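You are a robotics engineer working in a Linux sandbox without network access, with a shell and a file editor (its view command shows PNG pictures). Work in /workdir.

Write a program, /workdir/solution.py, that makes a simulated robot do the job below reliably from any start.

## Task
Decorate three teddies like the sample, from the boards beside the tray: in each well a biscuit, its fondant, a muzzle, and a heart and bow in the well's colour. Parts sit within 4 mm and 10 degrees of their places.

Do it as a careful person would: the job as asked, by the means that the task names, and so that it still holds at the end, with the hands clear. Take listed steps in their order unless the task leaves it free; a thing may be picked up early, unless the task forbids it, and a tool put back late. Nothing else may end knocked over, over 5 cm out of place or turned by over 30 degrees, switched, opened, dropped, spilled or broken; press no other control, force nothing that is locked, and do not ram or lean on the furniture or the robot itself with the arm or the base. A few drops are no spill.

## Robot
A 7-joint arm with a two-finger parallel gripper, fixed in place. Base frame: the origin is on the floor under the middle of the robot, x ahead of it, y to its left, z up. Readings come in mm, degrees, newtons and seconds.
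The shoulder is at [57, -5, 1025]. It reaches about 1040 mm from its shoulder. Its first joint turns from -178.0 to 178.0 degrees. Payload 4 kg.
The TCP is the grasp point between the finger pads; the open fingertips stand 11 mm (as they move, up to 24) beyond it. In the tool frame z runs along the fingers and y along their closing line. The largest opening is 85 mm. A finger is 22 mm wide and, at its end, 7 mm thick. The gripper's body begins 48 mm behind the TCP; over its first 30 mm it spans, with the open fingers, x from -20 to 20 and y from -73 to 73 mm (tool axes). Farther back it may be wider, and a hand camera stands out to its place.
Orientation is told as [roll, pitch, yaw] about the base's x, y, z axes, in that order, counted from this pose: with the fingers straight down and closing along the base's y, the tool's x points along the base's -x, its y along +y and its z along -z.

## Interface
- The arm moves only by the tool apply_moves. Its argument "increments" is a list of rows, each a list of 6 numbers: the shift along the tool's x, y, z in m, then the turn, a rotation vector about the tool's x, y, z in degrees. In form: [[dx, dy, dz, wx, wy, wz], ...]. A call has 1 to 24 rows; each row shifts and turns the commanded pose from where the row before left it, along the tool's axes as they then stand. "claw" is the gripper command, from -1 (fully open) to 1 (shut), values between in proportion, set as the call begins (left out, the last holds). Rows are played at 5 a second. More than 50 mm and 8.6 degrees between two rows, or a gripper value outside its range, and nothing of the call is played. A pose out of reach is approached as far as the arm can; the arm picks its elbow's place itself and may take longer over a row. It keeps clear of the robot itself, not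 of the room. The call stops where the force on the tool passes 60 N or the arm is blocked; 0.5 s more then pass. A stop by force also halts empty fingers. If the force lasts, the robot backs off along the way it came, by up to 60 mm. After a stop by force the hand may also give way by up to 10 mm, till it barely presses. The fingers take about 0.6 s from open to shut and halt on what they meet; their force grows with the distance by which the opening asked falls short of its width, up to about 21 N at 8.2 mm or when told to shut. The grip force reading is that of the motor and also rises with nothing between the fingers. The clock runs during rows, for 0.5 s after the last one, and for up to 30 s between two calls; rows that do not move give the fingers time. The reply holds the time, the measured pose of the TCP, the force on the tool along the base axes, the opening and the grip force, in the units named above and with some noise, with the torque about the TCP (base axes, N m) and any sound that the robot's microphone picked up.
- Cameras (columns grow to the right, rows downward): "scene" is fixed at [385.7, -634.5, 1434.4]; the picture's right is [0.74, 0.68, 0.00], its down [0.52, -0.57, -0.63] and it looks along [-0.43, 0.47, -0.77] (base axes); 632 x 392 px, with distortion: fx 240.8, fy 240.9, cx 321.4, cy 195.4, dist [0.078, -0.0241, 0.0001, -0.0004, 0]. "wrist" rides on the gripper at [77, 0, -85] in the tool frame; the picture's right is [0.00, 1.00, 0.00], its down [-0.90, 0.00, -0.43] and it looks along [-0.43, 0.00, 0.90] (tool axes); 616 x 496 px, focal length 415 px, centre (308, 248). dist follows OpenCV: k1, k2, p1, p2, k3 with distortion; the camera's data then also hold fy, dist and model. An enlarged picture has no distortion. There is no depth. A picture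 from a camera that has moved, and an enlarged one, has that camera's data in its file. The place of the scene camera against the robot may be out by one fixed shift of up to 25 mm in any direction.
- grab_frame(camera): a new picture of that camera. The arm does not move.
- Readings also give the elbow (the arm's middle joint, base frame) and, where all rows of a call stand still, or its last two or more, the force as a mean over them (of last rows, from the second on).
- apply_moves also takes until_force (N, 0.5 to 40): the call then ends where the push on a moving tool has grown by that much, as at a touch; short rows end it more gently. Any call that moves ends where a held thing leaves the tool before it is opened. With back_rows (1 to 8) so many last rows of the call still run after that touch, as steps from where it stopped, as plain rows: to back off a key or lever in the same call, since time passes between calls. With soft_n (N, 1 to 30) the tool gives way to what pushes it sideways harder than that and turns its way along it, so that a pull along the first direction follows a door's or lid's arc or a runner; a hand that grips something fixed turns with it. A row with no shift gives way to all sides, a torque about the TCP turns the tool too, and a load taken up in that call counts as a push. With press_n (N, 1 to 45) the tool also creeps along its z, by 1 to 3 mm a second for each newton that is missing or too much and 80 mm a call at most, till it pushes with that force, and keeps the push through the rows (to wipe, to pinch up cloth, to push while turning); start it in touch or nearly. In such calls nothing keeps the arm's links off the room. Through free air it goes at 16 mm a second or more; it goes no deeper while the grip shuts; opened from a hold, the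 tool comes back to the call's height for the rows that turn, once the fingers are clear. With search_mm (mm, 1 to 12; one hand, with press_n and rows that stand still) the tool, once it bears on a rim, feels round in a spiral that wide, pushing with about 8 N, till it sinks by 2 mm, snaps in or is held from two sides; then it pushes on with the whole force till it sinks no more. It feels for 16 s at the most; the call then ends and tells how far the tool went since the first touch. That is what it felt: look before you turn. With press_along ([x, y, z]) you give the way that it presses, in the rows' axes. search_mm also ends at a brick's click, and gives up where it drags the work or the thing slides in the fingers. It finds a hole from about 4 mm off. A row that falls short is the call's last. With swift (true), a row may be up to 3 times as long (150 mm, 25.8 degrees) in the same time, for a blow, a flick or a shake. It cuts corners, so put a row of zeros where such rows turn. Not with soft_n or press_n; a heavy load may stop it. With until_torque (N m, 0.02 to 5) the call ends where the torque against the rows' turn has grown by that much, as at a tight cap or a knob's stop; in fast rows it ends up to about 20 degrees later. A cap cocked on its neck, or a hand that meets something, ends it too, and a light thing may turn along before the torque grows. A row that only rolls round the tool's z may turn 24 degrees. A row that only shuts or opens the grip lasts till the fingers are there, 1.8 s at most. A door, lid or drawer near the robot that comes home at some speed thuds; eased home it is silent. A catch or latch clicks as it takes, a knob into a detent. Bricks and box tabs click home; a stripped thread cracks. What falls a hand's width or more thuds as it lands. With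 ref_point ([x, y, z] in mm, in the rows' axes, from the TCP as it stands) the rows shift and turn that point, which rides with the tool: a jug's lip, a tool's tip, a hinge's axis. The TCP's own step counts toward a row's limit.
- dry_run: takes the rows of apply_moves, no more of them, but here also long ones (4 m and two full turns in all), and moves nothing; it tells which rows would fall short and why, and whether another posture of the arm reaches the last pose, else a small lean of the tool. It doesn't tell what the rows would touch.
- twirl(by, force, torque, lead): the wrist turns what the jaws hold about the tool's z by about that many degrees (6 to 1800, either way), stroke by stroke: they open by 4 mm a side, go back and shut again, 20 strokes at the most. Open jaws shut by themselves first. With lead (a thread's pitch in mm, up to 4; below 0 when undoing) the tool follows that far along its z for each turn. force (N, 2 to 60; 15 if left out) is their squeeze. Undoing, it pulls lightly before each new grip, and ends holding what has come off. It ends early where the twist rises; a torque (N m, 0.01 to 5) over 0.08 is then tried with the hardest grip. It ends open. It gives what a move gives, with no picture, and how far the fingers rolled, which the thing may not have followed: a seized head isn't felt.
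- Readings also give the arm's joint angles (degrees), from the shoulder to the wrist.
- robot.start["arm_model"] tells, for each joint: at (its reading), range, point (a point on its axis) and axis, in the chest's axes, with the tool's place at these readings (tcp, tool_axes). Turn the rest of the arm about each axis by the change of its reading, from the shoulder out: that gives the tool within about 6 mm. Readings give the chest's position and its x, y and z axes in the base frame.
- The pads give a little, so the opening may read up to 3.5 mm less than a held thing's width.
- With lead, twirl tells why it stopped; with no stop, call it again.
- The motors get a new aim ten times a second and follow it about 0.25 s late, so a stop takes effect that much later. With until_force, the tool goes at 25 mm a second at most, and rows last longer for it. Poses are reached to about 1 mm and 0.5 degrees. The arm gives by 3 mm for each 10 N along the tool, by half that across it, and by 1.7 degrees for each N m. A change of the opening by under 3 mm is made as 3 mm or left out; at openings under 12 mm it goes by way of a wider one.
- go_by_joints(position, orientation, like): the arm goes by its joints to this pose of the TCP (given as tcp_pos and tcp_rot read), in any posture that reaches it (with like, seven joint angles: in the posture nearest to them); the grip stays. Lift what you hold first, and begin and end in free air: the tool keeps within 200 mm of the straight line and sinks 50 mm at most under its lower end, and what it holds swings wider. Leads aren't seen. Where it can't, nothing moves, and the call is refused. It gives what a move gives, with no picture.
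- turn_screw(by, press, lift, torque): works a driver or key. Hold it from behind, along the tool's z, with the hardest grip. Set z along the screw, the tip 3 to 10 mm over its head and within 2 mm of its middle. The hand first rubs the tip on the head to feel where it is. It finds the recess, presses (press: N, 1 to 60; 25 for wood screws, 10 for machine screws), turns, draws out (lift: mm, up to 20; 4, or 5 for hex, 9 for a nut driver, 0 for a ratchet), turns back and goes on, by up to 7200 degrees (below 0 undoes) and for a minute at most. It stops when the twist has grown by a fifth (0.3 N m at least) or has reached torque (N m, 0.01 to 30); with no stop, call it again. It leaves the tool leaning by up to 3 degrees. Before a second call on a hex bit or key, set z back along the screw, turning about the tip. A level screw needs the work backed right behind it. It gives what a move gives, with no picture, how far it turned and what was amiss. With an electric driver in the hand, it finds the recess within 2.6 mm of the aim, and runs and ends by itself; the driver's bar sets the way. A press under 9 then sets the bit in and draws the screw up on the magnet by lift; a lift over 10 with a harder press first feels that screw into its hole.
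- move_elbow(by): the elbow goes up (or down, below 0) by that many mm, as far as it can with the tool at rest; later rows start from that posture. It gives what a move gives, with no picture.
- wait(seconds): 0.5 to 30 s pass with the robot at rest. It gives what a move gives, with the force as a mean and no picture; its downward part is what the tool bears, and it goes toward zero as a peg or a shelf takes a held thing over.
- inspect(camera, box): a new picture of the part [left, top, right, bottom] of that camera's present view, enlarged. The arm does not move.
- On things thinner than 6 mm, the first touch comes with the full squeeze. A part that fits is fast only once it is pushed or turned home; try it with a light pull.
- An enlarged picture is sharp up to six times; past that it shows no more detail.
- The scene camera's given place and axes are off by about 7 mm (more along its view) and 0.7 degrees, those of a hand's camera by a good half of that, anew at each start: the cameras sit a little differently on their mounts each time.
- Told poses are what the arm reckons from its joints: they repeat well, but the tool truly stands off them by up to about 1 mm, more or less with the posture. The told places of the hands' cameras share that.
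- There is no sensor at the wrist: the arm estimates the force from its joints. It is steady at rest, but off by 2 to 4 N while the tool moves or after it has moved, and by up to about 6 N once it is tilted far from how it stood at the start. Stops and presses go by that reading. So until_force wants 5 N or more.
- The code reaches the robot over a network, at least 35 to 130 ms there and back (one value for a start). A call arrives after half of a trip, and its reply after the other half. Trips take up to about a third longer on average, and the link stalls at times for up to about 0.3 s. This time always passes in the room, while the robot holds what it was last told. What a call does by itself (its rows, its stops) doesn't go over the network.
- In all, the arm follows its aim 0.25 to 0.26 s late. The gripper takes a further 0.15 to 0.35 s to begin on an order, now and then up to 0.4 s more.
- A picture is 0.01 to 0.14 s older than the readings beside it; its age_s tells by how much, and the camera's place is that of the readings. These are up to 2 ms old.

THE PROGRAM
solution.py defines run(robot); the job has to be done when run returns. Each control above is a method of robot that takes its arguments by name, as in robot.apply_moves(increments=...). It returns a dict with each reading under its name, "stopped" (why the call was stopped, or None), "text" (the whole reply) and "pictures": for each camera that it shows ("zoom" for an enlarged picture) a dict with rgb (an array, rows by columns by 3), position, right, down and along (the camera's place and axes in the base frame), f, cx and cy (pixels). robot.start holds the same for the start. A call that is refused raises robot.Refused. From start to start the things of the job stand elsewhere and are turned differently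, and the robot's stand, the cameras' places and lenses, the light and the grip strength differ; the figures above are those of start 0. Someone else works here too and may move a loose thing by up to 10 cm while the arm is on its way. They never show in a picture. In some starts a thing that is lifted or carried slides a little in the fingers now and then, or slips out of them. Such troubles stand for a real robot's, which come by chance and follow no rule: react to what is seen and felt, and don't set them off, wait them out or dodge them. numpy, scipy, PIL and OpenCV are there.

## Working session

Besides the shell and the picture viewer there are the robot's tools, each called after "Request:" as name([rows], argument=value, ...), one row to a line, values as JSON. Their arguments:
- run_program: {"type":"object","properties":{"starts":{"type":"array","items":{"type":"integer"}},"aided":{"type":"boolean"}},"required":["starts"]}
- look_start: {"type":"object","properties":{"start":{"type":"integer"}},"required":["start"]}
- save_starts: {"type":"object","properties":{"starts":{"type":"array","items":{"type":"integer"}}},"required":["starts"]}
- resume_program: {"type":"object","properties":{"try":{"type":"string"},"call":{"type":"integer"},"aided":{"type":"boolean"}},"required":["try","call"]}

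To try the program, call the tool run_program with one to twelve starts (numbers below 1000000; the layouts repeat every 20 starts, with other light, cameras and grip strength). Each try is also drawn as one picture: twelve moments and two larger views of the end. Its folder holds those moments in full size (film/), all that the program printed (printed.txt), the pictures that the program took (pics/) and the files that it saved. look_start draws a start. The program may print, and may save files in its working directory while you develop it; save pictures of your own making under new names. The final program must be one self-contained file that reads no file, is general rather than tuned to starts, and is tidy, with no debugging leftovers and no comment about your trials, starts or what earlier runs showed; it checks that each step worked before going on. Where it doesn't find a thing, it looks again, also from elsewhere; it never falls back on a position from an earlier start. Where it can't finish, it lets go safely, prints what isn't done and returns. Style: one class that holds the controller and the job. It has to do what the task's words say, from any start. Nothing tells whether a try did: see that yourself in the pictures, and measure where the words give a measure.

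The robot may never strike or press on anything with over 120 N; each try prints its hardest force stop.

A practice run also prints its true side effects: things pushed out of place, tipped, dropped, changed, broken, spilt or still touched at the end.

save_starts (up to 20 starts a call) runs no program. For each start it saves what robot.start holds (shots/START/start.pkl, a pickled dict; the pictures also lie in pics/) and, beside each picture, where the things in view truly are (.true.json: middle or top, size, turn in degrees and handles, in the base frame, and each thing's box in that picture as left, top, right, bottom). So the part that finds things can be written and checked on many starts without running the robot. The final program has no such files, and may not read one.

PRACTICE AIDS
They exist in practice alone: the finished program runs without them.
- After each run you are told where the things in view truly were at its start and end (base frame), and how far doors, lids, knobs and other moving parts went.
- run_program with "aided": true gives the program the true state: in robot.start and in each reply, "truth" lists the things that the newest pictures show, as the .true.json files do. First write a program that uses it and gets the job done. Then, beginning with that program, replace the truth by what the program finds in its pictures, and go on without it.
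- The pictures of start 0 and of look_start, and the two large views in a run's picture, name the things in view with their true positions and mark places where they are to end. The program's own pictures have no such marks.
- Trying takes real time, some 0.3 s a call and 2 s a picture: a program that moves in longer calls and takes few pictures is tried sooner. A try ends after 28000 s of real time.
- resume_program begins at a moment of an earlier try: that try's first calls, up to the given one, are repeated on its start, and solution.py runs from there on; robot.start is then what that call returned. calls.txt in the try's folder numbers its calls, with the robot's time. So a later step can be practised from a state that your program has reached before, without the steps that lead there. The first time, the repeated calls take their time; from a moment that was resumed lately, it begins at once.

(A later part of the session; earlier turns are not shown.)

```bash
cd /workdir && sed -n 1,470p src/3_job.py
```

```text
class TeddyDecorator:
    """The arm's controller, the hand camera's model and the job."""

    def __init__(self, robot):
        self.robot = robot
        self.reading = robot.start
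        self.aim = tool_pose(robot.start)
        self.opening = FULL_OPEN
        self.slipped = False
        joints = np.array(robot.start['arm_model']['point'])
        self.shoulder = robot.start['chest position'] + np.r_[joints[0, :2], joints[1, 2]]
        self.arm_length = np.linalg.norm(joints[[3, 5]] - joints[[1, 3]], axis=1).sum()
        self.hand_length = np.linalg.norm(joints[5] - robot.start['arm_model']['tcp'])
        self.eye = np.eye(4)
        self.white = np.zeros(3, np.float32)
        self.tray = None
        self.layout = {}
        self.stock = {}
        self.pegs = []
        self.done = {}

    # ------------------------------------------------------------------ the job

    def run(self):
        try:
            self._find_tray()
            self._calibrate()
            self._survey()
            for _ in range(ROUNDS):
                self._decorate()
                for well in range(len(WELLS)):
                    self._inspect(well)
                if not self._missing():
                    break
        except (RuntimeError, self.robot.Refused) as error:
            print('Cannot go on:', error)
        self._withdraw()
        missing = self._missing()
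        print('Not done: ' + ', '.join(missing) if missing else 'All three teddies are decorated.')

    def _decorate(self):
        """Fills the open places, always the lowest layer first, and each twice at the most."""
        begun = Counter()
        while jobs := [(well, part) for part in PARTS.values() for well in self._well_order(part)
                       if self._is_due(well, part) and begun[well, part.name] < 2]:
            well, part = jobs[0]
            begun[well, part.name] += 1
            self._fill(well, part)

    def _missing(self):
        return [f'{name} in the {colour} well' for well, colour in enumerate(WELLS)
                for name in PARTS if (well, name) not in self.done]

    def _is_due(self, well, part):
        below = [(well, other.name) for other in PARTS.values() if other.level < part.level]
        return (well, part.name) not in self.done and all(key in self.done for key in below)

    def _well_order(self, part):
        """Farthest from the board first, so that nothing is carried over finished work."""
        poses = [pose for (name, _), known in self.stock.items() if name == part.name
                 for pose in known]
        return sorted(range(len(WELLS)),
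                      key=lambda well: -sum(gap(pose, self._place(well, part)) for pose in poses))

    def _place(self, well, part, share=0.5):
        """Where a part belongs by the well (share 0), by the layer below it (1), or in between."""
        middle = frame(((well - 1) * PITCH, WELL_OFFSET, 0))
        below = None if part.level == 0 else 'biscuit' if part.large else 'fondant'
        offset = change_between(middle, self.done.get((well, below), middle))
        layer = nudge(offset * (share, share, 0, 0, 0, share) + (0, 0, part.level, 0, 0, 0))
        return self.tray @ middle @ layer @ self.layout.get(part.name, np.eye(4))

    def _accept(self, well, seen, limits):
        """Notes a part as done if it lies flat and face up at its place, within the limits."""
        pose = turned_like(seen.part, seen.pose, yaw_of(self.tray))
        offsets = [change_between(self._place(well, seen.part, share), pose) for share in (0, 1)]
        good = seen.face_up and tilt_of(pose) < 1 and all(
            np.linalg.norm(offset[:3]) < limits[0] and abs(offset[5]) < limits[1]
            for offset in offsets)
        if good:
            self.done[well, seen.part.name] = np.linalg.inv(self.tray) @ pose
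        return good

    def _fill(self, well, part):
        """Brings one part to its place, starting over wherever a check fails."""
        colour = part.colour or WELLS[well]
        others = [other for other in range(len(WELLS)) if part.colour and other != well]
        last_seen, failed, deliveries = None, [], 0
        for _ in range(ATTEMPTS):
            seen = self._find(part, colour, last_seen)
            if seen is None or self._accept(well, seen, SEATED if deliveries < 3 else ALLOWED):
                return
            last_seen = seen.pose
            if any(self._is_due(other, part) and self._accept(other, seen, SEATED)
                   for other in others):
                continue
            place = partial(self._place, well, part) if seen.face_up else self._free_spot
            held = self._pick(seen, place(), failed)
            arrived = held and self._put(seen, place, *held)
            if arrived and seen.face_up:
                deliveries += 1
                seen = self._measure(part, colour, place(), 30)
                if seen is not None and self._accept(well, seen, SEATED):
                    return
            elif arrived:
                self._turn_over(part, TURN_LEANS if seen.part.flat else TURN_LEANS[1:])
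            last_seen = self.aim
            if held and not part.large:
                self._inspect(well)
                if not self._is_due(well, part):
                    break
        self._scan(last_seen[:3, 3], [(part, colour)])

    def _inspect(self, well):
        """Looks at a teddy once more and reopens the places that are no longer right."""
        fondant = PARTS['fondant']
        if (well, fondant.name) not in self.done:
            return
        for _ in range(3):
            views = [self._look(stand, FULL_OPEN)
                     for stand in self._stands(fondant, self._place(well, fondant))]
            if self._track_tray(views[-1]) < 1.5:
                break
        for part in [fondant] + DECORATIONS:
            last = self.done.pop((well, part.name), None)
            if last is not None:
                colour = part.colour or WELLS[well]
                seen = self._fit(views, part, colour, self.tray @ last, FLAT, (4, 2, 1.5))
                if not (self._is_due(well, part) and seen.match > 0.6
                        and self._accept(well, seen, ALLOWED)):
                    self.stock.setdefault((part.name, colour), []).append(self.tray @ last)

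    def _withdraw(self):
        """Sets down what is still held, opens the hand and takes it clear of the work."""
        if self._holding():
            self._lower(raised(self.aim, TABLE_HEIGHT - CARRY_HEIGHT))
            self._grip(self.reading['width'] + CLEARANCE)
        if self.tray is not None:
            self._move(raised(self.aim, max(0, self.tray[2, 3] + 200 - self.aim[2, 3])))
        self._grip(FULL_OPEN)

    # ------------------------------------------------------------------ picking and placing

    def _pick(self, seen, place, failed):
        """Grips and lifts a measured part, and gives the grip and the part's pose in the hand.
        Else it adds the grip to those that failed, or frees a part that is hemmed in."""
        part, pose = seen.part, seen.pose
        index, tool = self._choose_grip(part, pose, place, failed)
        grip = part.grips[index]
        hemmed_in = len(failed) > 2 or overlap(part, pose, grip, tool) < LEAST_OVERLAP + 0.5
        if hemmed_in and not self._is_on_peg(pose):
            self._drag(part, pose)
            failed.clear()
            return None
        if (self._reach_down(tool, grip, tool @ frame((0, 0, -25)), tool @ frame((0, 0, -9)))
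                and overlap(part, pose, grip, tool_pose(self.reading)) > LEAST_OVERLAP):
            self._close_on(grip)
            hold = np.linalg.inv(tool_pose(self.reading)) @ pose
            if self._holding():
                self._move(self._at_carry_height(self.aim, part, grip, hold), step=10)
            if self._holding():
                failed.clear()
                return grip, hold
            self._grip(grip.wide)
        self._move(self.aim @ frame((0, 0, -30)))
        failed.append(index)
        return None

    def _drag(self, part, pose):
        """Draws a part towards open ground under a light press of the shut fingertips."""
        relief = self._relief(part, pose)
        rings = apply(pose, part.points + np.multiply.outer((0, 5), part.normals))

        def crowding(way):
            shifts = np.outer(np.linspace(0.2, 1, 5), DRAG * way[:3, 1])
            return sum(self._depths(relief, rings + shift).clip(0).mean() for shift in shifts)

        top = apply(pose, (0, 0, part.height)) + (0, 0, tip_length(0))
        way = min((frame(top, yaw) for yaw in range(0, 360, 15)), key=crowding)
        tool = min((way @ frame((0, 4, 0), turn) @ DOWN for turn in (0, 180)),
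                   key=lambda tool: abs(self._twist(tool)))
        if (self._move(raised(tool, 30), opening=0) and self._move(raised(tool, 6), step=15)
                and self._lower(raised(tool, -6), step=1)):
            self._move(raised(self.aim, -1))
            self._play(self._rows(frame(DRAG * way[:3, 1]) @ self.aim, 3, False), until_force=8)
        self._move(raised(self.aim, 30), step=15)

    def _reach_down(self, tool, grip, high, low):
        """Brings the open fingers by way of two poses to a grip, or as near as they get.
        Tells whether both poses were reached."""
        reached = self._move(high, opening=grip.wide) and self._move(low, step=15)
        if reached and self._lower(tool):
            growth = tip_length(grip.width) - tip_length(grip.wide)
            self._settle(raised(self.aim, growth + TIP_CLEARANCE))
        return reached

    def _close_on(self, grip):
        self._grip(grip.tight)
        self.slipped = False

    def _choose_grip(self, part, pose, place, failed):
        """The grip and the tool's pose that reach down the part's sides best, clear of all that
        is known to stand round it and its place, within the arm's reach and with little lean."""
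        here, there = self._relief(part, pose), self._relief(part, place)
        if self._is_on_peg(pose):
            self.pegs = [peg for peg in self.pegs if gap(peg.pose, pose) > 10]
            self.pegs.append(SimpleNamespace(pose=pose, part=part, bare=True))
            here[:] = 0
        choices = []
        for (index, grip), turn, lean in itertools.product(
                enumerate(part.grips), (-90, 90), range(-36, 37, 3)):
            tool = grip_pose(pose, grip, turn, lean)
            tool = raised(tool, overlap(part, pose, grip, tool) - part.height - part.depth)
            tool = raised(tool, max(0, self._rise_needed(here, tool, grip) + TIP_CLEARANCE))
            end = place @ np.linalg.inv(pose) @ tool
            twist = max(abs(self._twist(tool)), abs(self._twist(end)))
            cost = (0.6 * bool(index) + 0.02 * index + 1.5 * failed.count(index)
                    + 0.03 * abs(lean) + 0.001 * twist + 0.2 * max(0, twist - 140)
                    + 0.1 * max(0, self._rise_needed(there, end, grip))
                    + self._overreach(raised(tool, 30)) - min(overlap(part, pose, grip, tool), 4))
            choices.append((cost, index, tool))
        return min(choices, key=lambda choice: choice[0])[1:]

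    def _put(self, seen, place, grip, hold):
        """Carries the held part to the place that a function tells, and lets it go there.
        Tells whether it arrived."""
        part = seen.part
        for _ in range(3):
            tool = place() @ np.linalg.inv(hold)
            self._move(self._at_carry_height(tool, part, grip, hold), step=25, careful=True)
            if not self._holding():
                return False
            view = self._look()
            held = apply(view.tool @ hold, part.points + 2 * part.normals)
            if self._track_tray(self._masked(view, held)) < 10:
                break
        tool = place() @ np.linalg.inv(self._seen_hold(view, seen, hold) if part.flat else hold)
        rise = self._rise_needed(self._relief(part, place()), tool, grip)
        self._set_down(raised(tool, max(0.5, rise + 1)), grip)
        return True

    def _set_down(self, tool, grip):
        self._move(raised(tool, 6), step=10, careful=True)
        if self._holding():
            self._lower(tool)
        self._grip(grip.wide)
        self._move(raised(self.aim, 25), step=15)

    def _seen_hold(self, view, seen, hold):
        """The part's pose in the hand as a view shows it.  A part that has sunk in the fingers
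        looks shifted towards the camera, so such a shift is put down to both."""
        play = 25 / seen.part.radius
        for reaches in ((4, 2, 1.5), (8, 4, 2, 1.5)):
            fit = self._fit([view], seen.part, seen.colour, view.tool @ hold, FLAT, reaches)
            if fit.match > 0.6:
                change = change_between(view.tool @ hold, fit.pose)
                change[5] -= np.clip(change[5], -play, play)
                shown = hold @ nudge(change)
                sunk = np.clip(0.6 * (shown[0, 3] - hold[0, 3]), 0, 1.2)
                return frame((-sunk, 0, 1.4 * sunk)) @ shown
        return hold

    def _free_spot(self):
        """Bare table midway between the boards: before the tray, or behind it if there is no
        room in front."""
        pegs = [peg.pose[:3, 3] for peg in self.pegs if peg.part.large] or [self.tray[:3, 3]]
        x, y, _ = apply(np.linalg.inv(self.tray), np.mean(pegs, axis=0))
        return self.tray @ frame((x, -90 if y < 60 else 90, TABLE_HEIGHT), 90)

    def _turn_over(self, part, leans):
        """Tips the decoration on the free spot by a quarter turn for each lean.  It is held by
        the corners of the fingers, so that it is let go with hardly any fall."""
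        grip, spot = part.grips[0], self._free_spot()
        relief = self._relief(part, spot)
        corner = frame((-TURN_CONTACT[0], 0, TURN_CONTACT[1] - tip_length(grip.width)))

        def hand(lean, clearance):
            tool = spot @ grip.frame @ frame(yaw=-90, pitch=lean) @ DOWN @ corner
            return raised(tool, self._rise_needed(relief, tool, grip) + clearance)

        for lean in leans:
            self._move(raised(hand(TURN_GRIP_LEAN, 0), 45), opening=grip.wide)
            if not self._reach_down(hand(TURN_GRIP_LEAN, 0.4), grip,
                                    hand(TURN_GRIP_LEAN, 20), hand(TURN_GRIP_LEAN, 7)):
                self._move(raised(self.aim, 30), step=15)
                return
            self._close_on(grip)
            self._move(raised(self.aim, 14), step=10)
            self._move(hand(lean, 14), careful=True)
            arrived = self._holding()
            self._set_down(hand(lean, 0.8), grip)
            if not arrived:
                return

    def _at_carry_height(self, tool, part, grip, hold):
        points = np.vstack([apply(hold, part.points), *footprints(grip.width, grip.width)])
        return raised(tool, self.tray[2, 3] + CARRY_HEIGHT - apply(tool, points)[:, 2].min())

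    def _holding(self):
        return not self.slipped and self.reading['width'] - self.opening > 1.0

    def _is_on_tray(self, pose):
        return (abs(change_between(self.tray, pose)[:2]) < np.divide(SLAB, 2)).all()

    def _is_astray(self, part, pose):
        """Whether a teddy lies on the tray but in no well, where it is likely to lean."""
        in_well = any(gap(pose, self._place(well, part)) < 8 for well in range(len(WELLS)))
        return part.large and self._is_on_tray(pose) and not in_well

    def _is_on_peg(self, pose):
        return abs(pose[2, 3] - self.tray[2, 3] - PEG_HEIGHT) < 0.01 and not self._is_on_tray(pose)

    def _relief(self, part, pose):
        """A map of the heights of all that is known to stand on the table, in the tray's frame.
        Its ground is the table if the part lies that low, and else a board."""
        biscuit = PARTS['biscuit']
        rim = biscuit.points + 4 * biscuit.normals
        solids = [(0, self.tray, rectangle(SLAB))]
        solids += [(RIM_HEIGHT, self._place(well, biscuit), rim) for well in range(len(WELLS))]
        solids += [(PARTS[name].level + PARTS[name].height, self.tray @ done, PARTS[name].points)
                   for (_, name), done in self.done.items()]
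        solids += [(PEG_HEIGHT, peg.pose, rectangle(LARGE_PEG if peg.part.large else SMALL_PEG))
                   for peg in self.pegs]
        solids += [(PEG_HEIGHT + peg.part.height, peg.pose, peg.part.points)
                   for peg in self.pegs if not peg.bare and gap(peg.pose, pose) > part.radius]
        for name in ('biscuit', 'fondant'):
            row = [peg.pose for peg in self.pegs if peg.part.name == name]
            if len(row) == len(WELLS):
                solids.append((0, np.mean(row, axis=0), rectangle(BOARD) - (0, ROW_OFFSET, 0)))
        lowest = apply(pose, part.points)[:, 2].min() - self.tray[2, 3]
        ground = TABLE_HEIGHT if lowest < TABLE_HEIGHT / 2 else 0
        relief = np.full((2 * MAP_REACH,) * 2, ground, np.float32)
        for height, where, shape in sorted(solids, key=lambda solid: solid[0]):
            cells = apply(np.linalg.inv(self.tray) @ where, shape)[:, :2] + MAP_REACH
            cv2.fillPoly(relief, [np.round(cells).astype(np.int32)], height)
        return cv2.dilate(relief, np.ones((3, 3)))

    def _depths(self, relief, points):
        """How far each of a grid of points lies below the relief."""
        points = apply(np.linalg.inv(self.tray), points)
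        return sample(relief, points[..., :2] + MAP_REACH + 0.5) - points[..., 2]

    def _rise_needed(self, relief, tool, grip):
        """How much higher the tool has to be for the fingertips to clear the relief."""
        return self._depths(relief, apply(tool, footprints(grip.width, grip.wide))).max()

    # ------------------------------------------------------------------ finding the tray

    def _find_tray(self):
        """Sweeps the hand camera round the robot until it shows the tray."""
        height = self.aim[2, 3]
        for bearing in (35, 10, 60, -15, 85, -40, -65):
            self._swing(frame(yaw=bearing) @ frame((560, 0, height), 180, CAMERA_LEAN) @ DOWN)
            if self._spot_tray(self._look()):
                return
        raise RuntimeError('the tray is nowhere to be seen')

    def _calibrate(self):
        """Finds the camera's true mount from views of the tray, and the tray's height by touch."""
        def stand(x, turn, height):
            return self.tray @ frame((x, 0, height), turn - 90) @ DOWN

        for least_match in (0.9, 0.9, 0.75):
            self.eye = np.eye(4)
            self._look_for_tray()
            views = [self._look(stand(*place), FULL_OPEN) for place in (
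                (0, -90, 90), (0, 90, 90), (0, 0, 90), (-PITCH, 0, 60), (PITCH, 0, 60))]
            fit = self._fit_tray(views, self.tray, MOUNT, (16, 12, 8, 5, 3, 2))
            if fit.match < least_match:
                continue
            self.tray = fit.pose
            floor = self._touch(self.tray @ frame((0, -8, 0), -90) @ DOWN)
            if floor is None:
                continue
            self.eye = np.linalg.inv(views[2].mount) @ raised(views[2].mount @ self.eye,
                                                              floor - self.tray[2, 3])
            self.tray[2, 3] = floor
            fit = self._fit_tray(views, self.tray, MOUNT, (3, 2, 1.5))
            self.tray = fit.pose
            if fit.match > 0.75 and self._track_tray(self._look(stand(0, 0, 90), FULL_OPEN)) < 2:
                strips = apply(self.tray, [[(x * PITCH / 2, y, 0) for y in range(-40, 41, 4)]
                                           for x in (-1, 1)])
                pixels = [sample(view.colour, self._project(view, strips)) for view in views[:3]]
                self.white = np.median(np.reshape(pixels, (-1, 3)), axis=0)
                return
        raise RuntimeError('the camera cannot be calibrated on the tray')

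    def _touch(self, spot):
        """The height of the surface near a spot, felt with the fingertips."""
        self._move(raised(spot, 70), opening=10)
        self._move(raised(spot, tip_length(10) + 18), step=15)
        self._lower(raised(spot, tip_length(10) - 20), step=1)
        touch = self.reading
        self._move(raised(spot, 90), step=20)
        return touch['tcp_pos'][2] - tip_length(touch['width']) if touch['stopped'] else None

    def _look_for_tray(self, level=None):
        """Finds the tray again from above, near where it last was."""
        last = self.tray
        for x, y in ((0, -25), (0, -110), (0, 60), (-110, -25), (110, -25)):
            if self._spot_tray(self._look_down(apply(last, (x, y, 0))), level):
                return
        raise RuntimeError('the tray is lost')

    def _track_tray(self, view):
        """Updates the tray's pose from a close view.  Gives how far it has moved."""
        last = self.tray
        fit = self._fit_tray([view], last, TRAY, (3, 1.5))
        if fit.match > 0.7 and fit.edges > ENOUGH_EDGES:
            self.tray = fit.pose
        elif fit.match <= 0.7 and fit.edges > 15 and not self._spot_tray(view, last[2, 3]):
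            self._look_for_tray(last[2, 3])
            return np.inf
        return gap(last, self.tray) + abs(wrap(yaw_of(last) - yaw_of(self.tray)))

    def _spot_tray(self, view, level=None):
        """Searches a view for the row of panels, at any height unless one is given."""
        top = view.mount[2, 3]
        levels = top - np.geomspace(180, 640, 10) if level is None else [level]
        tray = self._match_tray(view, levels, range(0, 360, 12), 6)
        if level is None:
            levels = top - (top - tray[2, 3]) * np.linspace(0.9, 1.1, 7)
        tray = self._match_tray(view, levels, yaw_of(tray) + np.arange(-8, 9, 2), 3)
        fit = self._fit_tray([view], tray, TRAY + (2,) * (level is None), (6, 3, 2, 1.5))
        found = fit.match > 0.7 and fit.edges > ENOUGH_EDGES
        if found:
            self.tray = fit.pose
        return found

    def _match_tray(self, view, levels, yaws, step):
        x, y = np.meshgrid(np.arange(-132, 133, step), np.arange(-48, 49, step))
        pattern, mask = np.zeros(x.shape + (2,), np.float32), np.ones(x.shape, np.float32)
        for well, colour in enumerate(WELLS):
            across = abs(x - (well - 1) * PITCH)
            pattern[(across < PANEL[0] / 2) & (abs(y) < PANEL[1] / 2)] = COLOURS[colour]
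            mask[(across < 24) & (abs(y - WELL_OFFSET) < 32)] = 0
        matches = []
        for level, yaw in itertools.product(levels, yaws):
            distance = (level - view.mount[2, 3]) / view.mount[2, 2]
            plane = frame(apply(view.mount, (0, 0, distance)), yaw)
            points, colours, clear = self._top_view(view, plane, 0.8 * distance + 100, step)
            faint = 1e-3 * np.sin(points[..., :2])
            tint = np.where(clear[..., None], colours[..., :2], faint).astype(np.float32)
            score = np.nan_to_num(cv2.matchTemplate(tint, pattern, cv2.TM_CCOEFF_NORMED, mask=mask))
            corner = np.unravel_index(score.argmax(), score.shape)
            middle = points[corner[0] + x.shape[0] // 2, corner[1] + x.shape[1] // 2]
            matches.append((score[corner], frame(middle, yaw)))
        return max(matches, key=lambda match: match[0])[1]

    def _fit_tray(self, views, tray, free, reaches):
        """Fits the panels' edges.  The state is the tray's x, y, z and yaw, the mount's error
        and the edges' bias.  Gives the pose, the number of edge points in view and the share
        of them that agree."""
        points, normals, tints = panel_edges()
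        state = np.r_[tray[:3, 3], yaw_of(tray), change_between(np.eye(4), self.eye), 0]
        free = list(free) + [10]
        prior = np.r_[np.zeros(4), np.full(3, 0.02), np.full(3, 0.3), 2]

        def placed(values):
            state[free] = values
            pose = frame(state[:3], state[3])
            return apply(pose, points + state[10] * normals), normals @ pose[:3, :3].T

        def misses(values):
            edge, eye = placed(values), nudge(state[4:10])
            return np.concatenate([self._misses(view, *edge, pixels, eye)[clear & sharp]
                                   for view, (pixels, clear, sharp) in zip(views, edges)]
                                  + [prior * state])

        for reach in reaches:
```

```bash
cd /workdir && sed -n 470,1000p src/3_job.py
```

```text
        for reach in reaches:
            edges = [self._edges(view, *placed(state[free]), reach,
                                 lambda colours: (colours[..., :2] * tints[:, None]).sum(-1))
                     for view in views]
            fit = least_squares(misses, state[free], loss='cauchy', f_scale=reach / 3)
            state[free] = fit.x
            self.eye = nudge(state[4:10])
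        visible = sum(clear.sum() for _, clear, _ in edges)
        agree = (abs(fit.fun[:-len(state)]) < 0.8).sum()
        return SimpleNamespace(pose=frame(state[:3], state[3]), edges=visible,
                               match=agree / max(visible, 1))

    # ------------------------------------------------------------------ finding the parts

    def _survey(self):
        """Notes the parts on the boards, and looks further until the sample is read."""
        for station in OVER_BOARDS:
            self._scan(apply(self.tray, (*station, 0)))
        for known in self.stock.values():
            known[:] = itertools.filterfalse(self._is_on_tray, known)
        self.pegs = [SimpleNamespace(pose=pose, part=PARTS[name], bare=False)
                     for (name, _), known in self.stock.items() for pose in known]
        for station in STATIONS[::-1] * 2:
            if any(self._read_sample(heart) for heart in self.stock.pop(('heart', 'yellow'))):
                return
            self._scan(apply(self.tray, (*station, 0)))
        raise RuntimeError('the sample cannot be read')

    def _read_sample(self, heart):
        """Measures where the teddy with this yellow heart wears its decorations."""
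        fondant = PARTS['fondant']
        stands = self._stands(PARTS['heart'], heart @ frame((0, 15, 0)))
        views = [self._look(stand, FULL_OPEN) for stand in stands]
        body = self._locate(views, fondant, fondant.colour, heart, 30)
        if body is None:
            return False
        top = frame(body.pose[:3, 3] + (0, 0, fondant.height), yaw_of(body.pose))
        for part in DECORATIONS:
            colour = part.colour or 'yellow'
            worn = self._locate(views, part, colour, top, 30)
            if worn is None:
                return False
            level = frame((*worn.pose[:2, 3], top[2, 3]), yaw_of(worn.pose))
            pose = self._fit(views[:1], part, colour, level, FLAT).pose
            self.layout[part.name] = np.linalg.inv(top) @ turned_like(part, pose, yaw_of(top))
        return True

    def _scan(self, point, wanted=None):
        """Looks down on a point and notes the loose parts round it: all that lie flat, or the
        wanted ones however they lie."""
        view = self._look_down(point, FULL_OPEN)
        around = frame((point[0], point[1], self.tray[2, 3] + PEG_HEIGHT))
        everything = [(part, colour) for part in PARTS.values()
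                      for colour in ([part.colour] if part.colour else WELLS)]
        for part, colour in wanted or everything + [(PARTS['heart'], 'yellow')]:
            known = self.stock.setdefault((part.name, colour), [])
            poses = self._spot(view, part, colour, around, 230)
            if wanted and not part.large:
                poses += self._spot(view, ON_EDGE[part.name], colour, around, 130)
            for pose in poses:
                if (self._is_loose(view, part, colour, pose)
                        and all(gap(pose, other) > 8 for other in known)):
                    known.append(turned_like(part, pose, yaw_of(self.tray)))

    def _is_loose(self, view, part, colour, pose):
        """False for what belongs to the sample on its yellow card or to a finished place."""
        _, colours, _ = self._top_view(view, pose, 30, 2)
        if colour != 'yellow' and likeness(colours, 'yellow').mean() > 0.12:
            return False
        return all(gap(pose, self._place(well, part)) > 7
                   for well, name in self.done if name == part.name)

    def _find(self, part, colour, last_seen):
        """Measures the nearest loose part of a kind, searching ever wider when none is known."""
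        wanted = [(part, colour)]
        if last_seen is not None:
            self._scan(last_seen[:3, 3], wanted)
        origin = self.tray if last_seen is None else last_seen
        for count, station in enumerate((None,) + STATIONS):
            if count == 1:
                self._look_for_tray(self.tray[2, 3])
            if station:
                self._scan(apply(self.tray, (*station, 0)), wanted)
            known = self.stock.setdefault((part.name, colour), [])
            known.sort(key=lambda pose: gap(pose, origin))
            while known:
                seen = self._measure(part, colour, known.pop(0), 110)
                if seen is not None:
                    known[:] = [pose for pose in known if gap(pose, seen.pose) > part.radius]
                    return seen
        return None

    def _measure(self, part, colour, guess, radius):
        """How the part nearest to a guess lies, from two close views, or None."""
        opening = part.grips[0].width + 20
        for _ in range(4):
            above = self._look(self._stands(part, guess)[0], opening)
            last = self.tray
            if self._is_on_tray(guess) and self._track_tray(above) > 10:
                guess = self.tray @ np.linalg.inv(last) @ guess
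                continue
            poses = [pose for pose in self._spot_near(above, part, colour, guess, radius)
                     if self._is_loose(above, part, colour, pose)]
            if not part.large and all(gap(pose, guess) > 15 for pose in poses):
                standing = self._standing(above, ON_EDGE[part.name], colour, guess)
                if standing is not None:
                    return standing
            if not poses:
                return None
            pose = min(poses, key=partial(gap, guess))
            pose = turned_like(part, pose, yaw_of(self.tray))
            moved = gap(pose, guess) > 15 or abs(wrap(yaw_of(pose) - yaw_of(guess))) > 25
            guess = pose
            if moved:
                continue
            close_up = None if part.large else self._zoom(above, guess)
            views = [above, self._look(self._stands(part, guess)[1], opening)]
            seen = self._locate(views, part, colour, guess, 15)
            if seen is None:
                continue
            face_up = seen.dots >= len(part.dots)
            if not face_up and (part.large or seen.match < 0.85):
                return None
            pose = self._levelled(views, seen)
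            pose = turned_like(part, pose, self._heading(pose))
            if close_up and not self._is_on_peg(pose):
                if part.name in PATCHES:
                    face_up = self._shading(close_up, seen) > ROUNDED
                elif face_up:
                    pose = pose @ frame(yaw=self._nose_turn(close_up, pose @ frame(part.dots[0])))
            return altered(seen, pose=pose, face_up=face_up)
        return None

    def _heading(self, pose):
        """The way that a symmetrical part is taken to face: on a peg like the teddies of its
        board, elsewhere like the tray."""
        teddies = [peg.pose for peg in self.pegs if peg.part.large and self._is_on_peg(pose)]
        return yaw_of(min(teddies, key=partial(gap, pose), default=self.tray))

    def _nose_turn(self, close_up, nose):
        """How far a muzzle is turned, which shows only if its first grip has left it oval."""
        points, colours, _ = self._top_view(close_up, nose, 3.6, 0.05)
        light = np.exp(colours[..., 2])
        dark = apply(np.linalg.inv(nose), points[light <= np.percentile(light, (10, 70)).mean()])
        (narrow, wide), ((x, _), (y, _)) = np.linalg.eigh(np.cov(dark[:, :2].T))
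        return wrap(np.degrees(np.arctan2(y, x)), 180) if narrow < OVAL ** 2 * wide else 0

    def _standing(self, view, bar, colour, guess):
        """A decoration that stands on its edge near a guess, seen from above, or None."""
        ground = frame((*guess[:2, 3], self.tray[2, 3]))
        for pose in self._spot(view, bar, colour, ground, 20):
            rise = self._depths(self._relief(bar, pose), apply(pose, bar.points)[None]).min()
            seen = self._fit([view], bar, colour, raised(pose, rise), FLAT)
            if (seen.match > 0.75 and self._contrast(view, seen) > 0.06
                    and self._is_loose(view, bar, colour, pose)):
                return altered(seen, face_up=False)
        return None

    def _contrast(self, view, seen):
        """How well a part stands out all round, which a piece of a strip or rim does not."""
        part = seen.part
        rings = part.points + np.multiply.outer((-1.2, 3), part.normals) + (0, 0, part.walls[1])
        (inside, around), _ = self._colours(view, apply(seen.pose, rings))
        steps = (around - np.median(inside, axis=0)) * (1, 1, 0.3)
        return np.percentile(np.linalg.norm(steps, axis=1), 5)

    def _shading(self, close_up, seen):
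        """How unevenly the light falls on the patch where a part's top is rounded and its
        underside flat."""
        patch = PATCHES[seen.part.name] * np.linspace(0.7, 1, 4)[:, None, None]
        ticks = np.linspace(-1.5, 1.5, 11)
        return min(self._colours(close_up, apply(seen.pose, patch + (x, y, 4.7)))[0][..., 2].std()
                   for x, y in itertools.product(ticks, ticks))

    def _levelled(self, views, seen):
        """A sharper pose for a part that lies flat at the height of its peg or of its place."""
        part, pose = seen.part, seen.pose
        on_tray = self._is_on_tray(pose)
        level = self.tray[2, 3] + (part.level if on_tray else PEG_HEIGHT)
        slack = 4.5 if on_tray and (pose[2, 3] < level or not part.large) else 2.2
        sag = np.sin(np.radians(tilt_of(pose))) * part.radius
        if abs(pose[2, 3] - level) + sag > slack or (sag > 1 and self._is_astray(part, pose)):
            return pose
        flat = frame((*pose[:2, 3], level), yaw_of(pose))
        return self._fit(views, part, seen.colour, flat, FLAT, (2, 1.5)).pose

    def _stands(self, part, pose):
        """Two viewpoints for a part: from straight above, and from just over its grip."""
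        turn = np.clip(wrap(yaw_of(pose) - yaw_of(self.tray)), -45, 45)
        height = max(pose[2, 3] + 30, self.tray[2, 3] + 30)
        over = frame((*pose[:2, 3], height), yaw_of(self.tray) + turn)
        tool = min((grip_pose(over, part.grips[0], -90, lean)
                    for lean in sorted(range(-30, 31, 3), key=abs)), key=self._overreach)
        return tool @ frame((-55, 0, -35)), tool

    def _locate(self, views, part, colour, guess, radius):
        """The full pose of the part that two views show near a guess, or None."""
        rays = []
        for view in views:
            poses = self._spot_near(view, part, colour, guess, radius)
            if not poses:
                return None
            pose = min(poses, key=lambda other: gap(other, guess))
            origin = (view.mount @ self.eye)[:3, 3]
            rays.append((origin, apply(pose, (0, 0, part.walls[1])) - origin))
        (first, out), (second, back) = rays
        runs = np.linalg.lstsq(np.c_[out, -back], second - first, rcond=None)[0]
        top = (first + runs[0] * out + second + runs[1] * back) / 2
        pose = frame(top - (0, 0, part.walls[1]), yaw_of(pose))
        level = self._fit(views, part, colour, pose, FLAT + (2,))
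        leaning = self._fit(views, part, colour, level.pose, range(6))
        sag = np.sin(np.radians(tilt_of(leaning.pose))) * part.radius
        least_sag = 1.1 if self._is_astray(part, pose) else 1.8 if part.large else 3
        best = leaning if sag > least_sag else level
        height = best.pose[2, 3] - self.tray[2, 3]
        mere_print = height < -1 and not part.large and self._is_on_tray(best.pose)
        return best if best.match > 0.65 and -15 < height < 25 and not mere_print else None

    def _spot_near(self, view, part, colour, guess, radius):
        """Spots a part at the height of a guess, or else lower or higher."""
        for rise in (0, -6, 6, -12):
            if poses := self._spot(view, part, colour, raised(guess, rise), radius):
                break
        return poses

    def _spot(self, view, part, colour, around, radius):
        """Rough poses of the things in a view that have the part's outline and colour."""
        step, turn = (1.0, 6) if part.large else (0.6, 10)
        plane = frame(around[:3, 3] + (0, 0, part.walls[1]))
        points, colours, clear = self._top_view(view, plane, radius + part.radius + 3, step)
        alike = (clear * likeness(colours, colour)).astype(np.float32)
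        half = int(part.radius / step) + 2
        rows, columns = np.nonzero(cv2.blur(alike, (half, half))[half:-half, half:-half] > 0.4)
        if not len(rows):
            return []
        crop = tuple(slice(cells.min(), cells.max() + 2 * half + 1) for cells in (rows, columns))
        points, alike = points[crop], alike[crop]
        grain = edge_field(colours[crop], clear[crop], step)
        yaws = np.arange(0, part.period or 1, turn)
        scores = [cv2.matchTemplate(alike, body, cv2.TM_CCORR)
                  * cv2.matchTemplate(grain, rim, cv2.TM_CCORR)
                  for body, rim in (stencils(part, yaw, step, half) for yaw in yaws)]
        best, which = np.max(scores, axis=0), np.argmax(scores, axis=0)
        poses = []
        while best.max() > 0.5 and len(poses) < 8:
            row, column = np.unravel_index(best.argmax(), best.shape)
            x, y, _ = points[row + half, column + half]
            poses.append(frame((x, y, around[2, 3]), yaws[which[row, column]]))
            cv2.circle(best, (int(column), int(row)), int(part.radius / step), 0, -1)
        return poses

    def _fit(self, views, part, colour, pose, free, reaches=(3, 2, 1.5)):
        """Fits a part's silhouette and dark dots in the views, changing only the free axes.
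        The edges' bias and how much a grip has narrowed the part are found along with them."""
        free = [axis for axis in free if axis != 5 or part.period] + [6, 7]
        change = np.zeros(8)
        shape = part

        def narrowed(points):
            return np.reshape(points, (-1, 3)) * (1 - change[7] / part.radius, 1, 1)

        def misses(values):
            change[free] = values
            moved = pose @ nudge(change[:6])
            terms = [self._misses(view, apply(moved, narrowed(rim) + change[6] * part.normals),
                                  part.normals @ moved[:3, :3].T, pixels)[clear & sharp]
                     for view, rim, pixels, clear, sharp in edges]
            for view, dot, pixel in dots:
                point = apply(moved, narrowed(dot)[0])
                pixel_size = np.linalg.norm(point - view.mount[:3, 3]) / view.focal
                terms += [(self._project(view, point) - pixel) * pixel_size] * 12
            return np.concatenate(terms + [0.02 * values, values[-2:]])

        for reach in reaches:
            edges = [(view, *self._part_edges(view, shape, colour, pose, reach)) for view in views]
            dots = [(view, dot, self._dot(view, pose @ frame(dot), reach))
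                    for view in views for dot in shape.dots]
            dots = [dot for dot in dots if dot[2] is not None]
            fit = least_squares(misses, np.zeros(len(free)), loss='cauchy', f_scale=reach / 4)
            change[free] = fit.x
            pose = pose @ nudge(change[:6])
            shape = altered(part, points=narrowed(shape.points), dots=narrowed(shape.dots))
        visible = sum(clear.sum() for *_, clear, _ in edges)
        used = sum((clear & sharp).sum() for *_, clear, sharp in edges)
        agree = (abs(fit.fun[:used]) < 0.8).sum()
        match = agree / max(visible, 0.4 * len(views) * len(part.points))
        scale = np.ptp(shape.points[:, 0]) / np.ptp(part.points[:, 0])
        return SimpleNamespace(part=part, colour=colour, pose=pose, face_up=True, dots=len(dots),
                               match=match if 0.8 < scale < 1.1 else 0)

    def _part_edges(self, view, part, colour, pose, reach):
        """The outline as the camera sees it past the part's walls, and the edges found near it."""
        camera = apply(np.linalg.inv(pose), (view.mount @ self.eye)[:3, 3])
        facing = ((camera - part.points) * part.normals).sum(1) > 0
        rim = part.points + np.where(facing, *part.walls)[:, None] * (0, 0, 1)
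        face = apply(pose, part.points - 2 * part.normals + (0, 0, part.height))
        colours, clear = self._colours(view, face[None])
        inside = colours[clear & (likeness(colours, colour) > 0.3)]
        own = np.median(inside, axis=0) if len(inside) else np.r_[COLOURS[colour], -0.5]

        def closeness(samples):
            return -np.minimum(np.linalg.norm((samples - own) * (1, 1, 0.08), axis=-1), 0.4)

        normals = part.normals @ pose[:3, :3].T
        return (rim, *self._edges(view, apply(pose, rim), normals, reach, closeness))

    def _dot(self, view, place, reach):
        """The pixel of a small dark dot (an eye or a nose) near a place, or None."""
        points, colours, clear = self._top_view(view, place, reach + 4, 0.25)
        light = np.ascontiguousarray(colours[..., 2])
        disc = cv2.getStructuringElement(cv2.MORPH_ELLIPSE, (23, 23))
        dark = cv2.morphologyEx(light, cv2.MORPH_BLACKHAT, disc) * clear
        dark = cv2.GaussianBlur(dark, (0, 0), 2.5)
        near = np.linalg.norm(points - place[:3, 3], axis=-1) < reach
        peak = np.unravel_index((dark * near).argmax(), dark.shape)
        if dark[peak] < 0.25:
            return None
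        close = np.linalg.norm(points - points[peak], axis=-1) < 2.5
        weight = np.maximum(dark - 0.5 * dark[peak], 0) * close
        return self._project(view, np.tensordot(weight, points, 2) / weight.sum())

    # ------------------------------------------------------------------ the hand camera

    def _look_down(self, point, opening=None):
        """A view from high above a point.  Up there the elbow is set upright again."""
        camera = frame((point[0], point[1], self.tray[2, 3] + SCAN_HEIGHT),
                       yaw_of(self.tray) - 90, CAMERA_LEAN)
        stand = camera @ DOWN @ frame(np.negative(CAMERA))
        self._move(stand, opening=opening)
        if abs(self.reading['joint angles'][2]) > 40:
            self._swing(stand)
        return self._look()

    def _look(self, stand=None, opening=None):
        if stand is not None:
            self._move(stand, opening=opening)
        return self._view(self.robot.grab_frame(camera='wrist')['pictures']['wrist'])

    def _zoom(self, view, pose):
        """An enlarged view of what lies at a pose in the present view."""
        size = np.array(view.clear.shape[::-1])
        middle = np.clip(self._project(view, pose[:3, 3]), size / 10, size - size / 10)
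        box = np.r_[middle - size / 10, middle + size / 10].astype(int).tolist()
        return self._view(self.robot.inspect(camera='wrist', box=box)['pictures']['zoom'])

    def _view(self, picture):
        """A picture as log colours, with its camera and a mask of what the fingers leave clear."""
        mount = frame(picture['position'])
        axes = np.transpose([picture['right'], picture['down'], picture['along']])
        mount[:3, :3] = Rotation.from_matrix(axes).as_matrix()
        logs = np.log(cv2.GaussianBlur(picture['rgb'].astype(np.float32), (0, 0), 0.8) + 4)
        red, green, blue = np.moveaxis(logs, -1, 0)
        view = SimpleNamespace(mount=mount, tool=tool_pose(self.reading), focal=picture['f'],
                               centre=(picture['cx'], picture['cy']), clear=np.zeros_like(red),
                               colour=np.dstack([red - green, blue - green, logs.mean(-1)]))
        view.clear[2:-2, 2:-2] = 1
        tip = (0, self.reading['width'] / 2, tip_length(self.reading['width']))
        for side, corners in itertools.product((-1, 1), (FINGER, LINKAGE)):
            view = self._masked(view, apply(view.tool, np.add(corners, tip) * (1, side, 1)))
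        return view

    def _masked(self, view, corners):
        """The view without what a thing with these corners hides."""
        hull = cv2.convexHull(self._project(view, corners).astype(np.int32))
        return altered(view, clear=cv2.fillConvexPoly(view.clear.copy(), hull, 0))

    def _project(self, view, points, eye=None):
        camera = view.mount @ (self.eye if eye is None else eye)
        local = (points - camera[:3, 3]) @ camera[:3, :3]
        return local[..., :2] / np.maximum(local[..., 2:], 1) * view.focal + view.centre

    def _colours(self, view, points):
        """The colours at a grid of points, without the warm tint of shade, and where they show."""
        pixels = self._project(view, points)
        colours = sample(view.colour, pixels) - self.white
        shade = np.clip(-0.5 - colours[..., 2:], 0, 1.2)
        return colours - shade * SHADE_TINT, sample(view.clear, pixels) > 0.99

    def _top_view(self, view, plane, radius, step):
        ticks = np.arange(-radius, radius + step / 2, step)
        points = apply(plane, np.dstack([*np.meshgrid(ticks, ticks), np.zeros((len(ticks),) * 2)]))
        return (points, *self._colours(view, points))

    def _edges(self, view, points, normals, reach, measure):
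        """Along each normal, the pixel where a measure of the colour falls most steeply."""
        steps = np.linspace(-reach, reach, 41)
        colours, clear = self._colours(view, points[:, None] + steps[:, None] * normals[:, None])
        fall = -np.gradient(measure(colours), steps, axis=1)
        best = (fall * (1 - 0.4 * (steps / reach) ** 2)).argmax(1)
        peak = fall[np.arange(len(best)), best]
        weight = np.maximum(fall - 0.5 * peak[:, None], 0) * (abs(steps - steps[best, None]) < 1.2)
        offset = weight @ steps / (weight.sum(1) + 1e-9)
        return self._project(view, points + offset[:, None] * normals), clear.all(1), peak > 0.022

    def _misses(self, view, points, normals, pixels, eye=None):
        """How far the found edge pixels lie across the outline, in mm."""
        here = self._project(view, points, eye)
        along = self._project(view, points + np.cross((0, 0, 1), normals), eye) - here
        miss = pixels - here
        return (miss[:, 0] * along[:, 1] - miss[:, 1] * along[:, 0]) / (along ** 2).sum(1)

    # ------------------------------------------------------------------ the arm

    def _overreach(self, tool):
        wrist = apply(tool, (0, 0, -self.hand_length))
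        return max(0.0, np.linalg.norm(wrist - self.shoulder) - self.arm_length + 18)

    def _twist(self, tool):
        """About the angle that the last joint takes at a pose."""
        x, y, _ = tool[:3, 3] - self.shoulder
        return wrap(180 + yaw_of(tool @ DOWN) - np.degrees(np.arctan2(y, x)))

    def _rows(self, goal, step, ease):
        """Rows along a straight line, turning the way round that the last joint allows."""
        start, end = (Rotation.from_matrix((tool @ DOWN)[:3, :3]).as_euler('ZYX', degrees=True)
                      for tool in (self.aim, goal))
        joint = self.reading['joint angles'][-1]
        turn = self._twist(goal) - joint - wrap(self._twist(self.aim) - joint)
        end[0] = start[0] + turn + wrap(end[0] - start[0] - turn)
        shift = goal[:3, 3] - self.aim[:3, 3]
        size = max(np.linalg.norm(shift) / step, np.linalg.norm(end - start) / 7.5)
        shares = np.linspace(0, 1, int(size * (1.6 if ease else 1)) + 2)
        if ease:
            shares = (1 - np.cos(np.pi * shares)) / 2
        poses = [frame(self.aim[:3, 3] + share * shift, *(start + share * (end - start)))
                 @ DOWN for share in shares]
        return [change_between(*pair) for pair in itertools.pairwise(poses)]

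    def _play(self, rows, opening=None, **options):
        """Plays rows and keeps track of the commanded pose.  Tells whether all of them ran."""
        if opening is not None:
            self.opening = float(np.clip(opening, 0, FULL_OPEN))
            options['claw'] = 1 - 2 * self.opening / FULL_OPEN
        for first in range(0, len(rows), 24):
            batch = rows[first:first + 24]
            increments = np.divide(batch, (1000, 1000, 1000, 1, 1, 1)).tolist()
            self.reading = self.robot.apply_moves(increments=increments, **options)
            measured = tool_pose(self.reading)
            if self.reading['stopped'] or 'out of reach' in self.reading['text']:
                self.slipped |= 'left the tool' in (self.reading['stopped'] or '')
                self.aim = measured
                return False
            for row in batch:
                self.aim = self.aim @ nudge(row)
            self.aim = measured @ nudge(np.clip(change_between(measured, self.aim), -SLACK, SLACK))
        return True

    def _move(self, goal, opening=None, step=45.0, careful=False):
        """Goes to a pose and tells whether the hand got there.  A careful move starts and ends
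        softly and is given up after a slip."""
        for _ in range(2):
            ran = self._play(self._rows(goal, step, careful) + STILL * 2, opening)
            if ran or (careful and self.slipped):
                break
        return abs(change_between(self.aim, goal)).max() < 3

    def _swing(self, goal):
        """Goes between two poses high over the table by the joints, ending with the elbow up."""
        x, y, _ = goal[:3, 3] - self.shoulder
        posture = [np.degrees(np.arctan2(y, x)), 30, 0, 90, 0, 45, self._twist(goal)]
        angles = Rotation.from_matrix((goal @ DOWN)[:3, :3]).as_euler('xyz', degrees=True)
        try:
            self.reading = self.robot.go_by_joints(
                position=goal[:3, 3].tolist(), orientation=angles.tolist(), like=posture)
            self.aim = tool_pose(self.reading)
        except self.robot.Refused:
            self._move(goal)

    def _settle(self, goal):
        """Works off the last fraction of a millimetre."""
        for _ in range(3):
            error = goal[:3, 3] - self.reading['tcp_pos']
            if abs(error[2]) < 0.35 and abs(error).max() < 0.7:
                return
            self._play([change_between(self.aim, frame(0.8 * error) @ self.aim)])

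    def _lower(self, goal, step=2.0):
        """Goes down slowly to a pose.  Tells whether the hand met something on the way."""
        if self._play(self._rows(goal, step, False), until_force=6):
            self._settle(goal)
            return False
        return True

    def _grip(self, opening):
        self._play(STILL * 4, opening)


def run(robot):
    TeddyDecorator(robot).run()
```

```bash
cd /workdir && ls runs/049_start322 && cat runs/049_start322/printed.txt && sed -n 365,406p runs/049_start322/calls.txt | cut -c1-200; cat dev/ends.py; cat mk.sh
```

```text
calls.txt
film
film.png
pics
printed.txt
solution.py
All three teddies are decorated.
365 536.3 s apply_moves
366 537.8 s apply_moves
367 538.0 s grab_frame
368 538.2 s inspect
369 539.7 s apply_moves
370 539.8 s grab_frame
371 543.0 s apply_moves
372 543.1 s grab_frame
373 543.3 s inspect
374 544.8 s apply_moves
375 544.9 s grab_frame
376 546.4 s apply_moves
377 547.8 s apply_moves
378 549.5 s apply_moves
379 551.3 s apply_moves
380 552.8 s apply_moves
381 558.2 s apply_moves
382 558.3 s grab_frame
383 559.6 s apply_moves
384 561.0 s apply_moves
385 563.1 s apply_moves
386 564.5 s apply_moves
387 566.1 s apply_moves
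388 566.2 s grab_frame
389 566.4 s inspect
390 567.9 s apply_moves
391 568.1 s grab_frame
392 570.4 s apply_moves
393 570.5 s grab_frame
394 572.0 s apply_moves
395 572.1 s grab_frame
396 573.9 s apply_moves
397 574.1 s grab_frame
398 575.5 s apply_moves
399 575.6 s grab_frame
400 577.4 s apply_moves
401 577.5 s grab_frame
402 579.0 s apply_moves
403 579.1 s grab_frame
404 581.1 s apply_moves
405 582.5 s apply_moves
import numpy as np,sys
# each line: start, tray x y yaw, then for three wells biscuit, fondant, muzzle, heart, bow as x y yaw
Y=[0,0,7,-15.5,22.5]; P=[360,360,0,360,180]; N=['bis','fon','muz','hea','bow']
for l in open(sys.argv[1]):
    if not l.strip(): continue
    v=np.array(l.replace(',',' ').split(),float); s=int(v[0]); t=v[1:4]; q=v[4:].reshape(15,3)
    a=np.radians(t[2]); R=np.array([[np.cos(a),np.sin(a)],[-np.sin(a),np.cos(a)]]); D=[];A=[];used=set()
    for i,p in enumerate(q):
        k=i%5; x,y=R@(p[:2]-t[:2]); w=int(round(x/86)); used.add((k,w))
        D.append(np.hypot(x-86*w,y-4-Y[k])); A.append(abs((p[2]-t[2]+P[k]/2)%P[k]-P[k]/2) if P[k] else 0)
    print(s,'places',len(used),'worst %.1f mm (%s) %d deg (%s)'%(max(D),N[np.argmax(D)%5],max(A),N[np.argmax(A)%5]))
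#!/bin/sh
cat src/1_head.py src/2_const.py src/3_job.py > clean.py
if [ "$1" = clean ]; then cp clean.py solution.py; else cat clean.py dev/log.py $1 > solution.py; fi
python -c "import solution"
```

```bash
cd /workdir && for d in runs/05[0-6]_start322; do echo $d; cat $d/printed.txt | tail -8 | cut -c1-250; done; ls *.py
```

```text
runs/050_start322
All three teddies are decorated.
cpu 27 pics 71 notes 4 slips 2
runs/051_start322
[274.1, 427.3, 800.0] [0.0, 0.0, -129.1] 13.3
[205.0, 485.0, 764.0] -39.0 0
[240.0, 456.0, 764.0] -39.0 0
[275.0, 428.0, 779.0] -39.0 0
[205.0, 485.0, 764.0] -39.0 0
[240.0, 456.0, 764.0] -39.0 0
[275.0, 428.0, 779.0] -39.0 0
runs/052_start322
[567.9, 289.7, 799.7] [-0.1, 0.3, -144.7] 13.3
[569.0, 290.0, 779.0] -55.0 1
[569.0, 290.0, 779.0] -55.0 1
runs/053_start322
[567.1, 289.8, 788.8] [-0.1, 0.3, -144.7] 13.3 11.1 [1.2, -0.7, 1.2] None
[568.0, 290.0, 768.0] -55.0 1 [765.0, 771.0]
runs/054_start322
[567.2, 289.7, 788.8] [-0.1, 0.3, -144.6] 22.4 0.0 [1.2, -0.8, 1.3] None
[568.0, 290.0, 767.0] -55.0 0 [764.0, 769.0]
runs/055_start322
395.7 [692.7, 35.5, 815.7] 39.2
[([568.0, 290.0, 767.0], -55.0)]
[([568.0, 290.0, 767.0], -55.0)]
[([568.0, 290.0, 767.0], -55.0)]
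runs/056_start322
477.0 [506.6, 246.3, 852.4] 39.2
[([568.0, 290.0, 767.0], -55.0)]
[([519.0, 360.0, 767.0], -56.0), ([568.0, 290.0, 767.0], -55.0)]
clean.py
good_046.py
good_049.py
solution.py
summ.py
summ2.py
```

```bash
cd /workdir && cat runs/056_start322/solution.py; cp runs/056_start322/solution.py solution.py
```

```text
def run(robot):
    r = robot.start
    print(r['clock'], r['tcp_pos'], r['width'])
    for c in ('scene', 'wrist'):
        g = robot.grab_frame(camera=c)
        print([(t['centre'], t['yaw']) for t in g.get('truth', []) if 'muzzle' in t['name']])
```

Request:
resume_program(try="runs/049_start322", call=383, aided=true)

```text
start 322: the program ran to its end; ended at 561 s after 2 calls; force stops 0; side effects: td bow2 is still touched; picture: runs/057_start322/film.png
truly, at the start (base frame, mm): teddy tray middle [465.0, 310.0, 754.0], turned -55.0 degrees; bare teddy biscuit middle [203.0, 612.0, 765.0], turned -39.0 degrees; fondant teddy cover middle [654.0, 192.0, 764.0], turned -47.0 degrees; sugar muzzle middle [205.0, 485.0, 764.0], turned -39.0 degrees; tummy heart middle [692.0, 33.0, 764.0], turned -47.0 degrees; sugar bow middle [588.0, 99.0, 765.0], turned -47.0 degrees; bare teddy biscuit middle [266.0, 560.0, 765.0], turned -39.0 degrees; fondant teddy cover middle [711.0, 133.0, 764.0], turned -47.0 degrees; sugar muzzle middle [240.0, 456.0, 764.0], turned -39.0 degrees; tummy heart middle [582.0, 149.0, 764.0], turned -47.0 degrees; sugar bow middle [643.0, 41.0, 765.0], turned -47.0 degrees; bare teddy biscuit middle [330.0, 508.0, 765.0], turned -39.0 degrees; fondant teddy cover middle [767.0, 73.0, 764.0], turned -47.0 degrees; sugar muzzle middle [275.0, 428.0, 764.0], turned -39.0 degrees; tummy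 heart middle [637.0, 91.0, 764.0], turned -47.0 degrees; sugar bow middle [698.0, -17.0, 764.0], turned -47.0 degrees
truly, at the end (base frame, mm): teddy tray middle [511.0, 355.0, 754.0], turned -55.0 degrees; bare teddy biscuit middle [465.0, 428.0, 758.0], turned -55.0 degrees; fondant teddy cover middle [465.0, 429.0, 763.0], turned -55.0 degrees; bare teddy biscuit middle [514.0, 357.0, 758.0], turned -55.0 degrees; fondant teddy cover middle [514.0, 357.0, 763.0], turned -55.0 degrees; sugar muzzle middle [519.0, 360.0, 767.0], turned -56.0 degrees; tummy heart middle [500.0, 348.0, 767.0], turned -57.0 degrees; sugar bow middle [533.0, 370.0, 767.0], turned -54.0 degrees; bare teddy biscuit middle [562.0, 286.0, 758.0], turned -56.0 degrees; fondant teddy cover middle [562.0, 286.0, 763.0], turned -54.0 degrees; sugar muzzle middle [568.0, 290.0, 767.0], turned -55.0 degrees; tummy heart middle [550.0, 277.0, 767.0], turned -57.0 degrees; sugar bow middle [581.0, 299.0, 775.0], turned -54.0 degrees; rolling pin middle [678.0, 381.0, 763.0], turned 170.0 degrees; drying board middle [673.0, 97.0, 756.0], turned -47.0 degrees; fondant heart middle [740.0, 492.0, 759.0]
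truly, parts that move: kitchen scale tare button slides from 0 (shut) to 2 (open) mm: -0 at the start, -0 to -0 on the way, -0 at the end
560.4 [580.5, 299.5, 794.4] 19.9
[([519.0, 360.0, 767.0], -56.0), ([568.0, 290.0, 767.0], -55.0)]
[([519.0, 360.0, 767.0], -56.0), ([568.0, 290.0, 767.0], -55.0)]
```

Request:
resume_program(try="runs/049_start322", call=386, aided=true)

```text
start 322: the program ran to its end; ended at 566 s after 2 calls; force stops 0; side effects: none; picture: runs/058_start322/film.png
truly, at the start (base frame, mm): teddy tray middle [465.0, 310.0, 754.0], turned -55.0 degrees; bare teddy biscuit middle [203.0, 612.0, 765.0], turned -39.0 degrees; fondant teddy cover middle [654.0, 192.0, 764.0], turned -47.0 degrees; sugar muzzle middle [205.0, 485.0, 764.0], turned -39.0 degrees; tummy heart middle [692.0, 33.0, 764.0], turned -47.0 degrees; sugar bow middle [588.0, 99.0, 765.0], turned -47.0 degrees; bare teddy biscuit middle [266.0, 560.0, 765.0], turned -39.0 degrees; fondant teddy cover middle [711.0, 133.0, 764.0], turned -47.0 degrees; sugar muzzle middle [240.0, 456.0, 764.0], turned -39.0 degrees; tummy heart middle [582.0, 149.0, 764.0], turned -47.0 degrees; sugar bow middle [643.0, 41.0, 765.0], turned -47.0 degrees; bare teddy biscuit middle [330.0, 508.0, 765.0], turned -39.0 degrees; fondant teddy cover middle [767.0, 73.0, 764.0], turned -47.0 degrees; sugar muzzle middle [275.0, 428.0, 764.0], turned -39.0 degrees; tummy heart middle [637.0, 91.0, 764.0], turned -47.0 degrees; sugar bow middle [698.0, -17.0, 764.0], turned -47.0 degrees
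truly, at the end (base frame, mm): teddy tray middle [511.0, 355.0, 754.0], turned -55.0 degrees; bare teddy biscuit middle [465.0, 428.0, 758.0], turned -55.0 degrees; fondant teddy cover middle [465.0, 429.0, 763.0], turned -55.0 degrees; bare teddy biscuit middle [514.0, 357.0, 758.0], turned -55.0 degrees; fondant teddy cover middle [514.0, 357.0, 763.0], turned -55.0 degrees; sugar muzzle middle [519.0, 360.0, 767.0], turned -56.0 degrees; tummy heart middle [500.0, 348.0, 767.0], turned -57.0 degrees; sugar bow middle [533.0, 370.0, 767.0], turned -54.0 degrees; bare teddy biscuit middle [562.0, 286.0, 758.0], turned -56.0 degrees; fondant teddy cover middle [562.0, 286.0, 763.0], turned -54.0 degrees; sugar muzzle middle [568.0, 290.0, 767.0], turned -55.0 degrees; tummy heart middle [550.0, 277.0, 767.0], turned -57.0 degrees; sugar bow middle [581.0, 300.0, 767.0], turned -54.0 degrees; rolling pin middle [678.0, 381.0, 763.0], turned 170.0 degrees; drying board middle [673.0, 97.0, 756.0], turned -47.0 degrees; fondant heart middle [740.0, 492.0, 759.0]
565.3 [580.5, 299.6, 813.5] 29.0
[([519.0, 360.0, 767.0], -56.0), ([568.0, 290.0, 767.0], -55.0)]
[([519.0, 360.0, 767.0], -56.0), ([568.0, 290.0, 767.0], -55.0)]
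```

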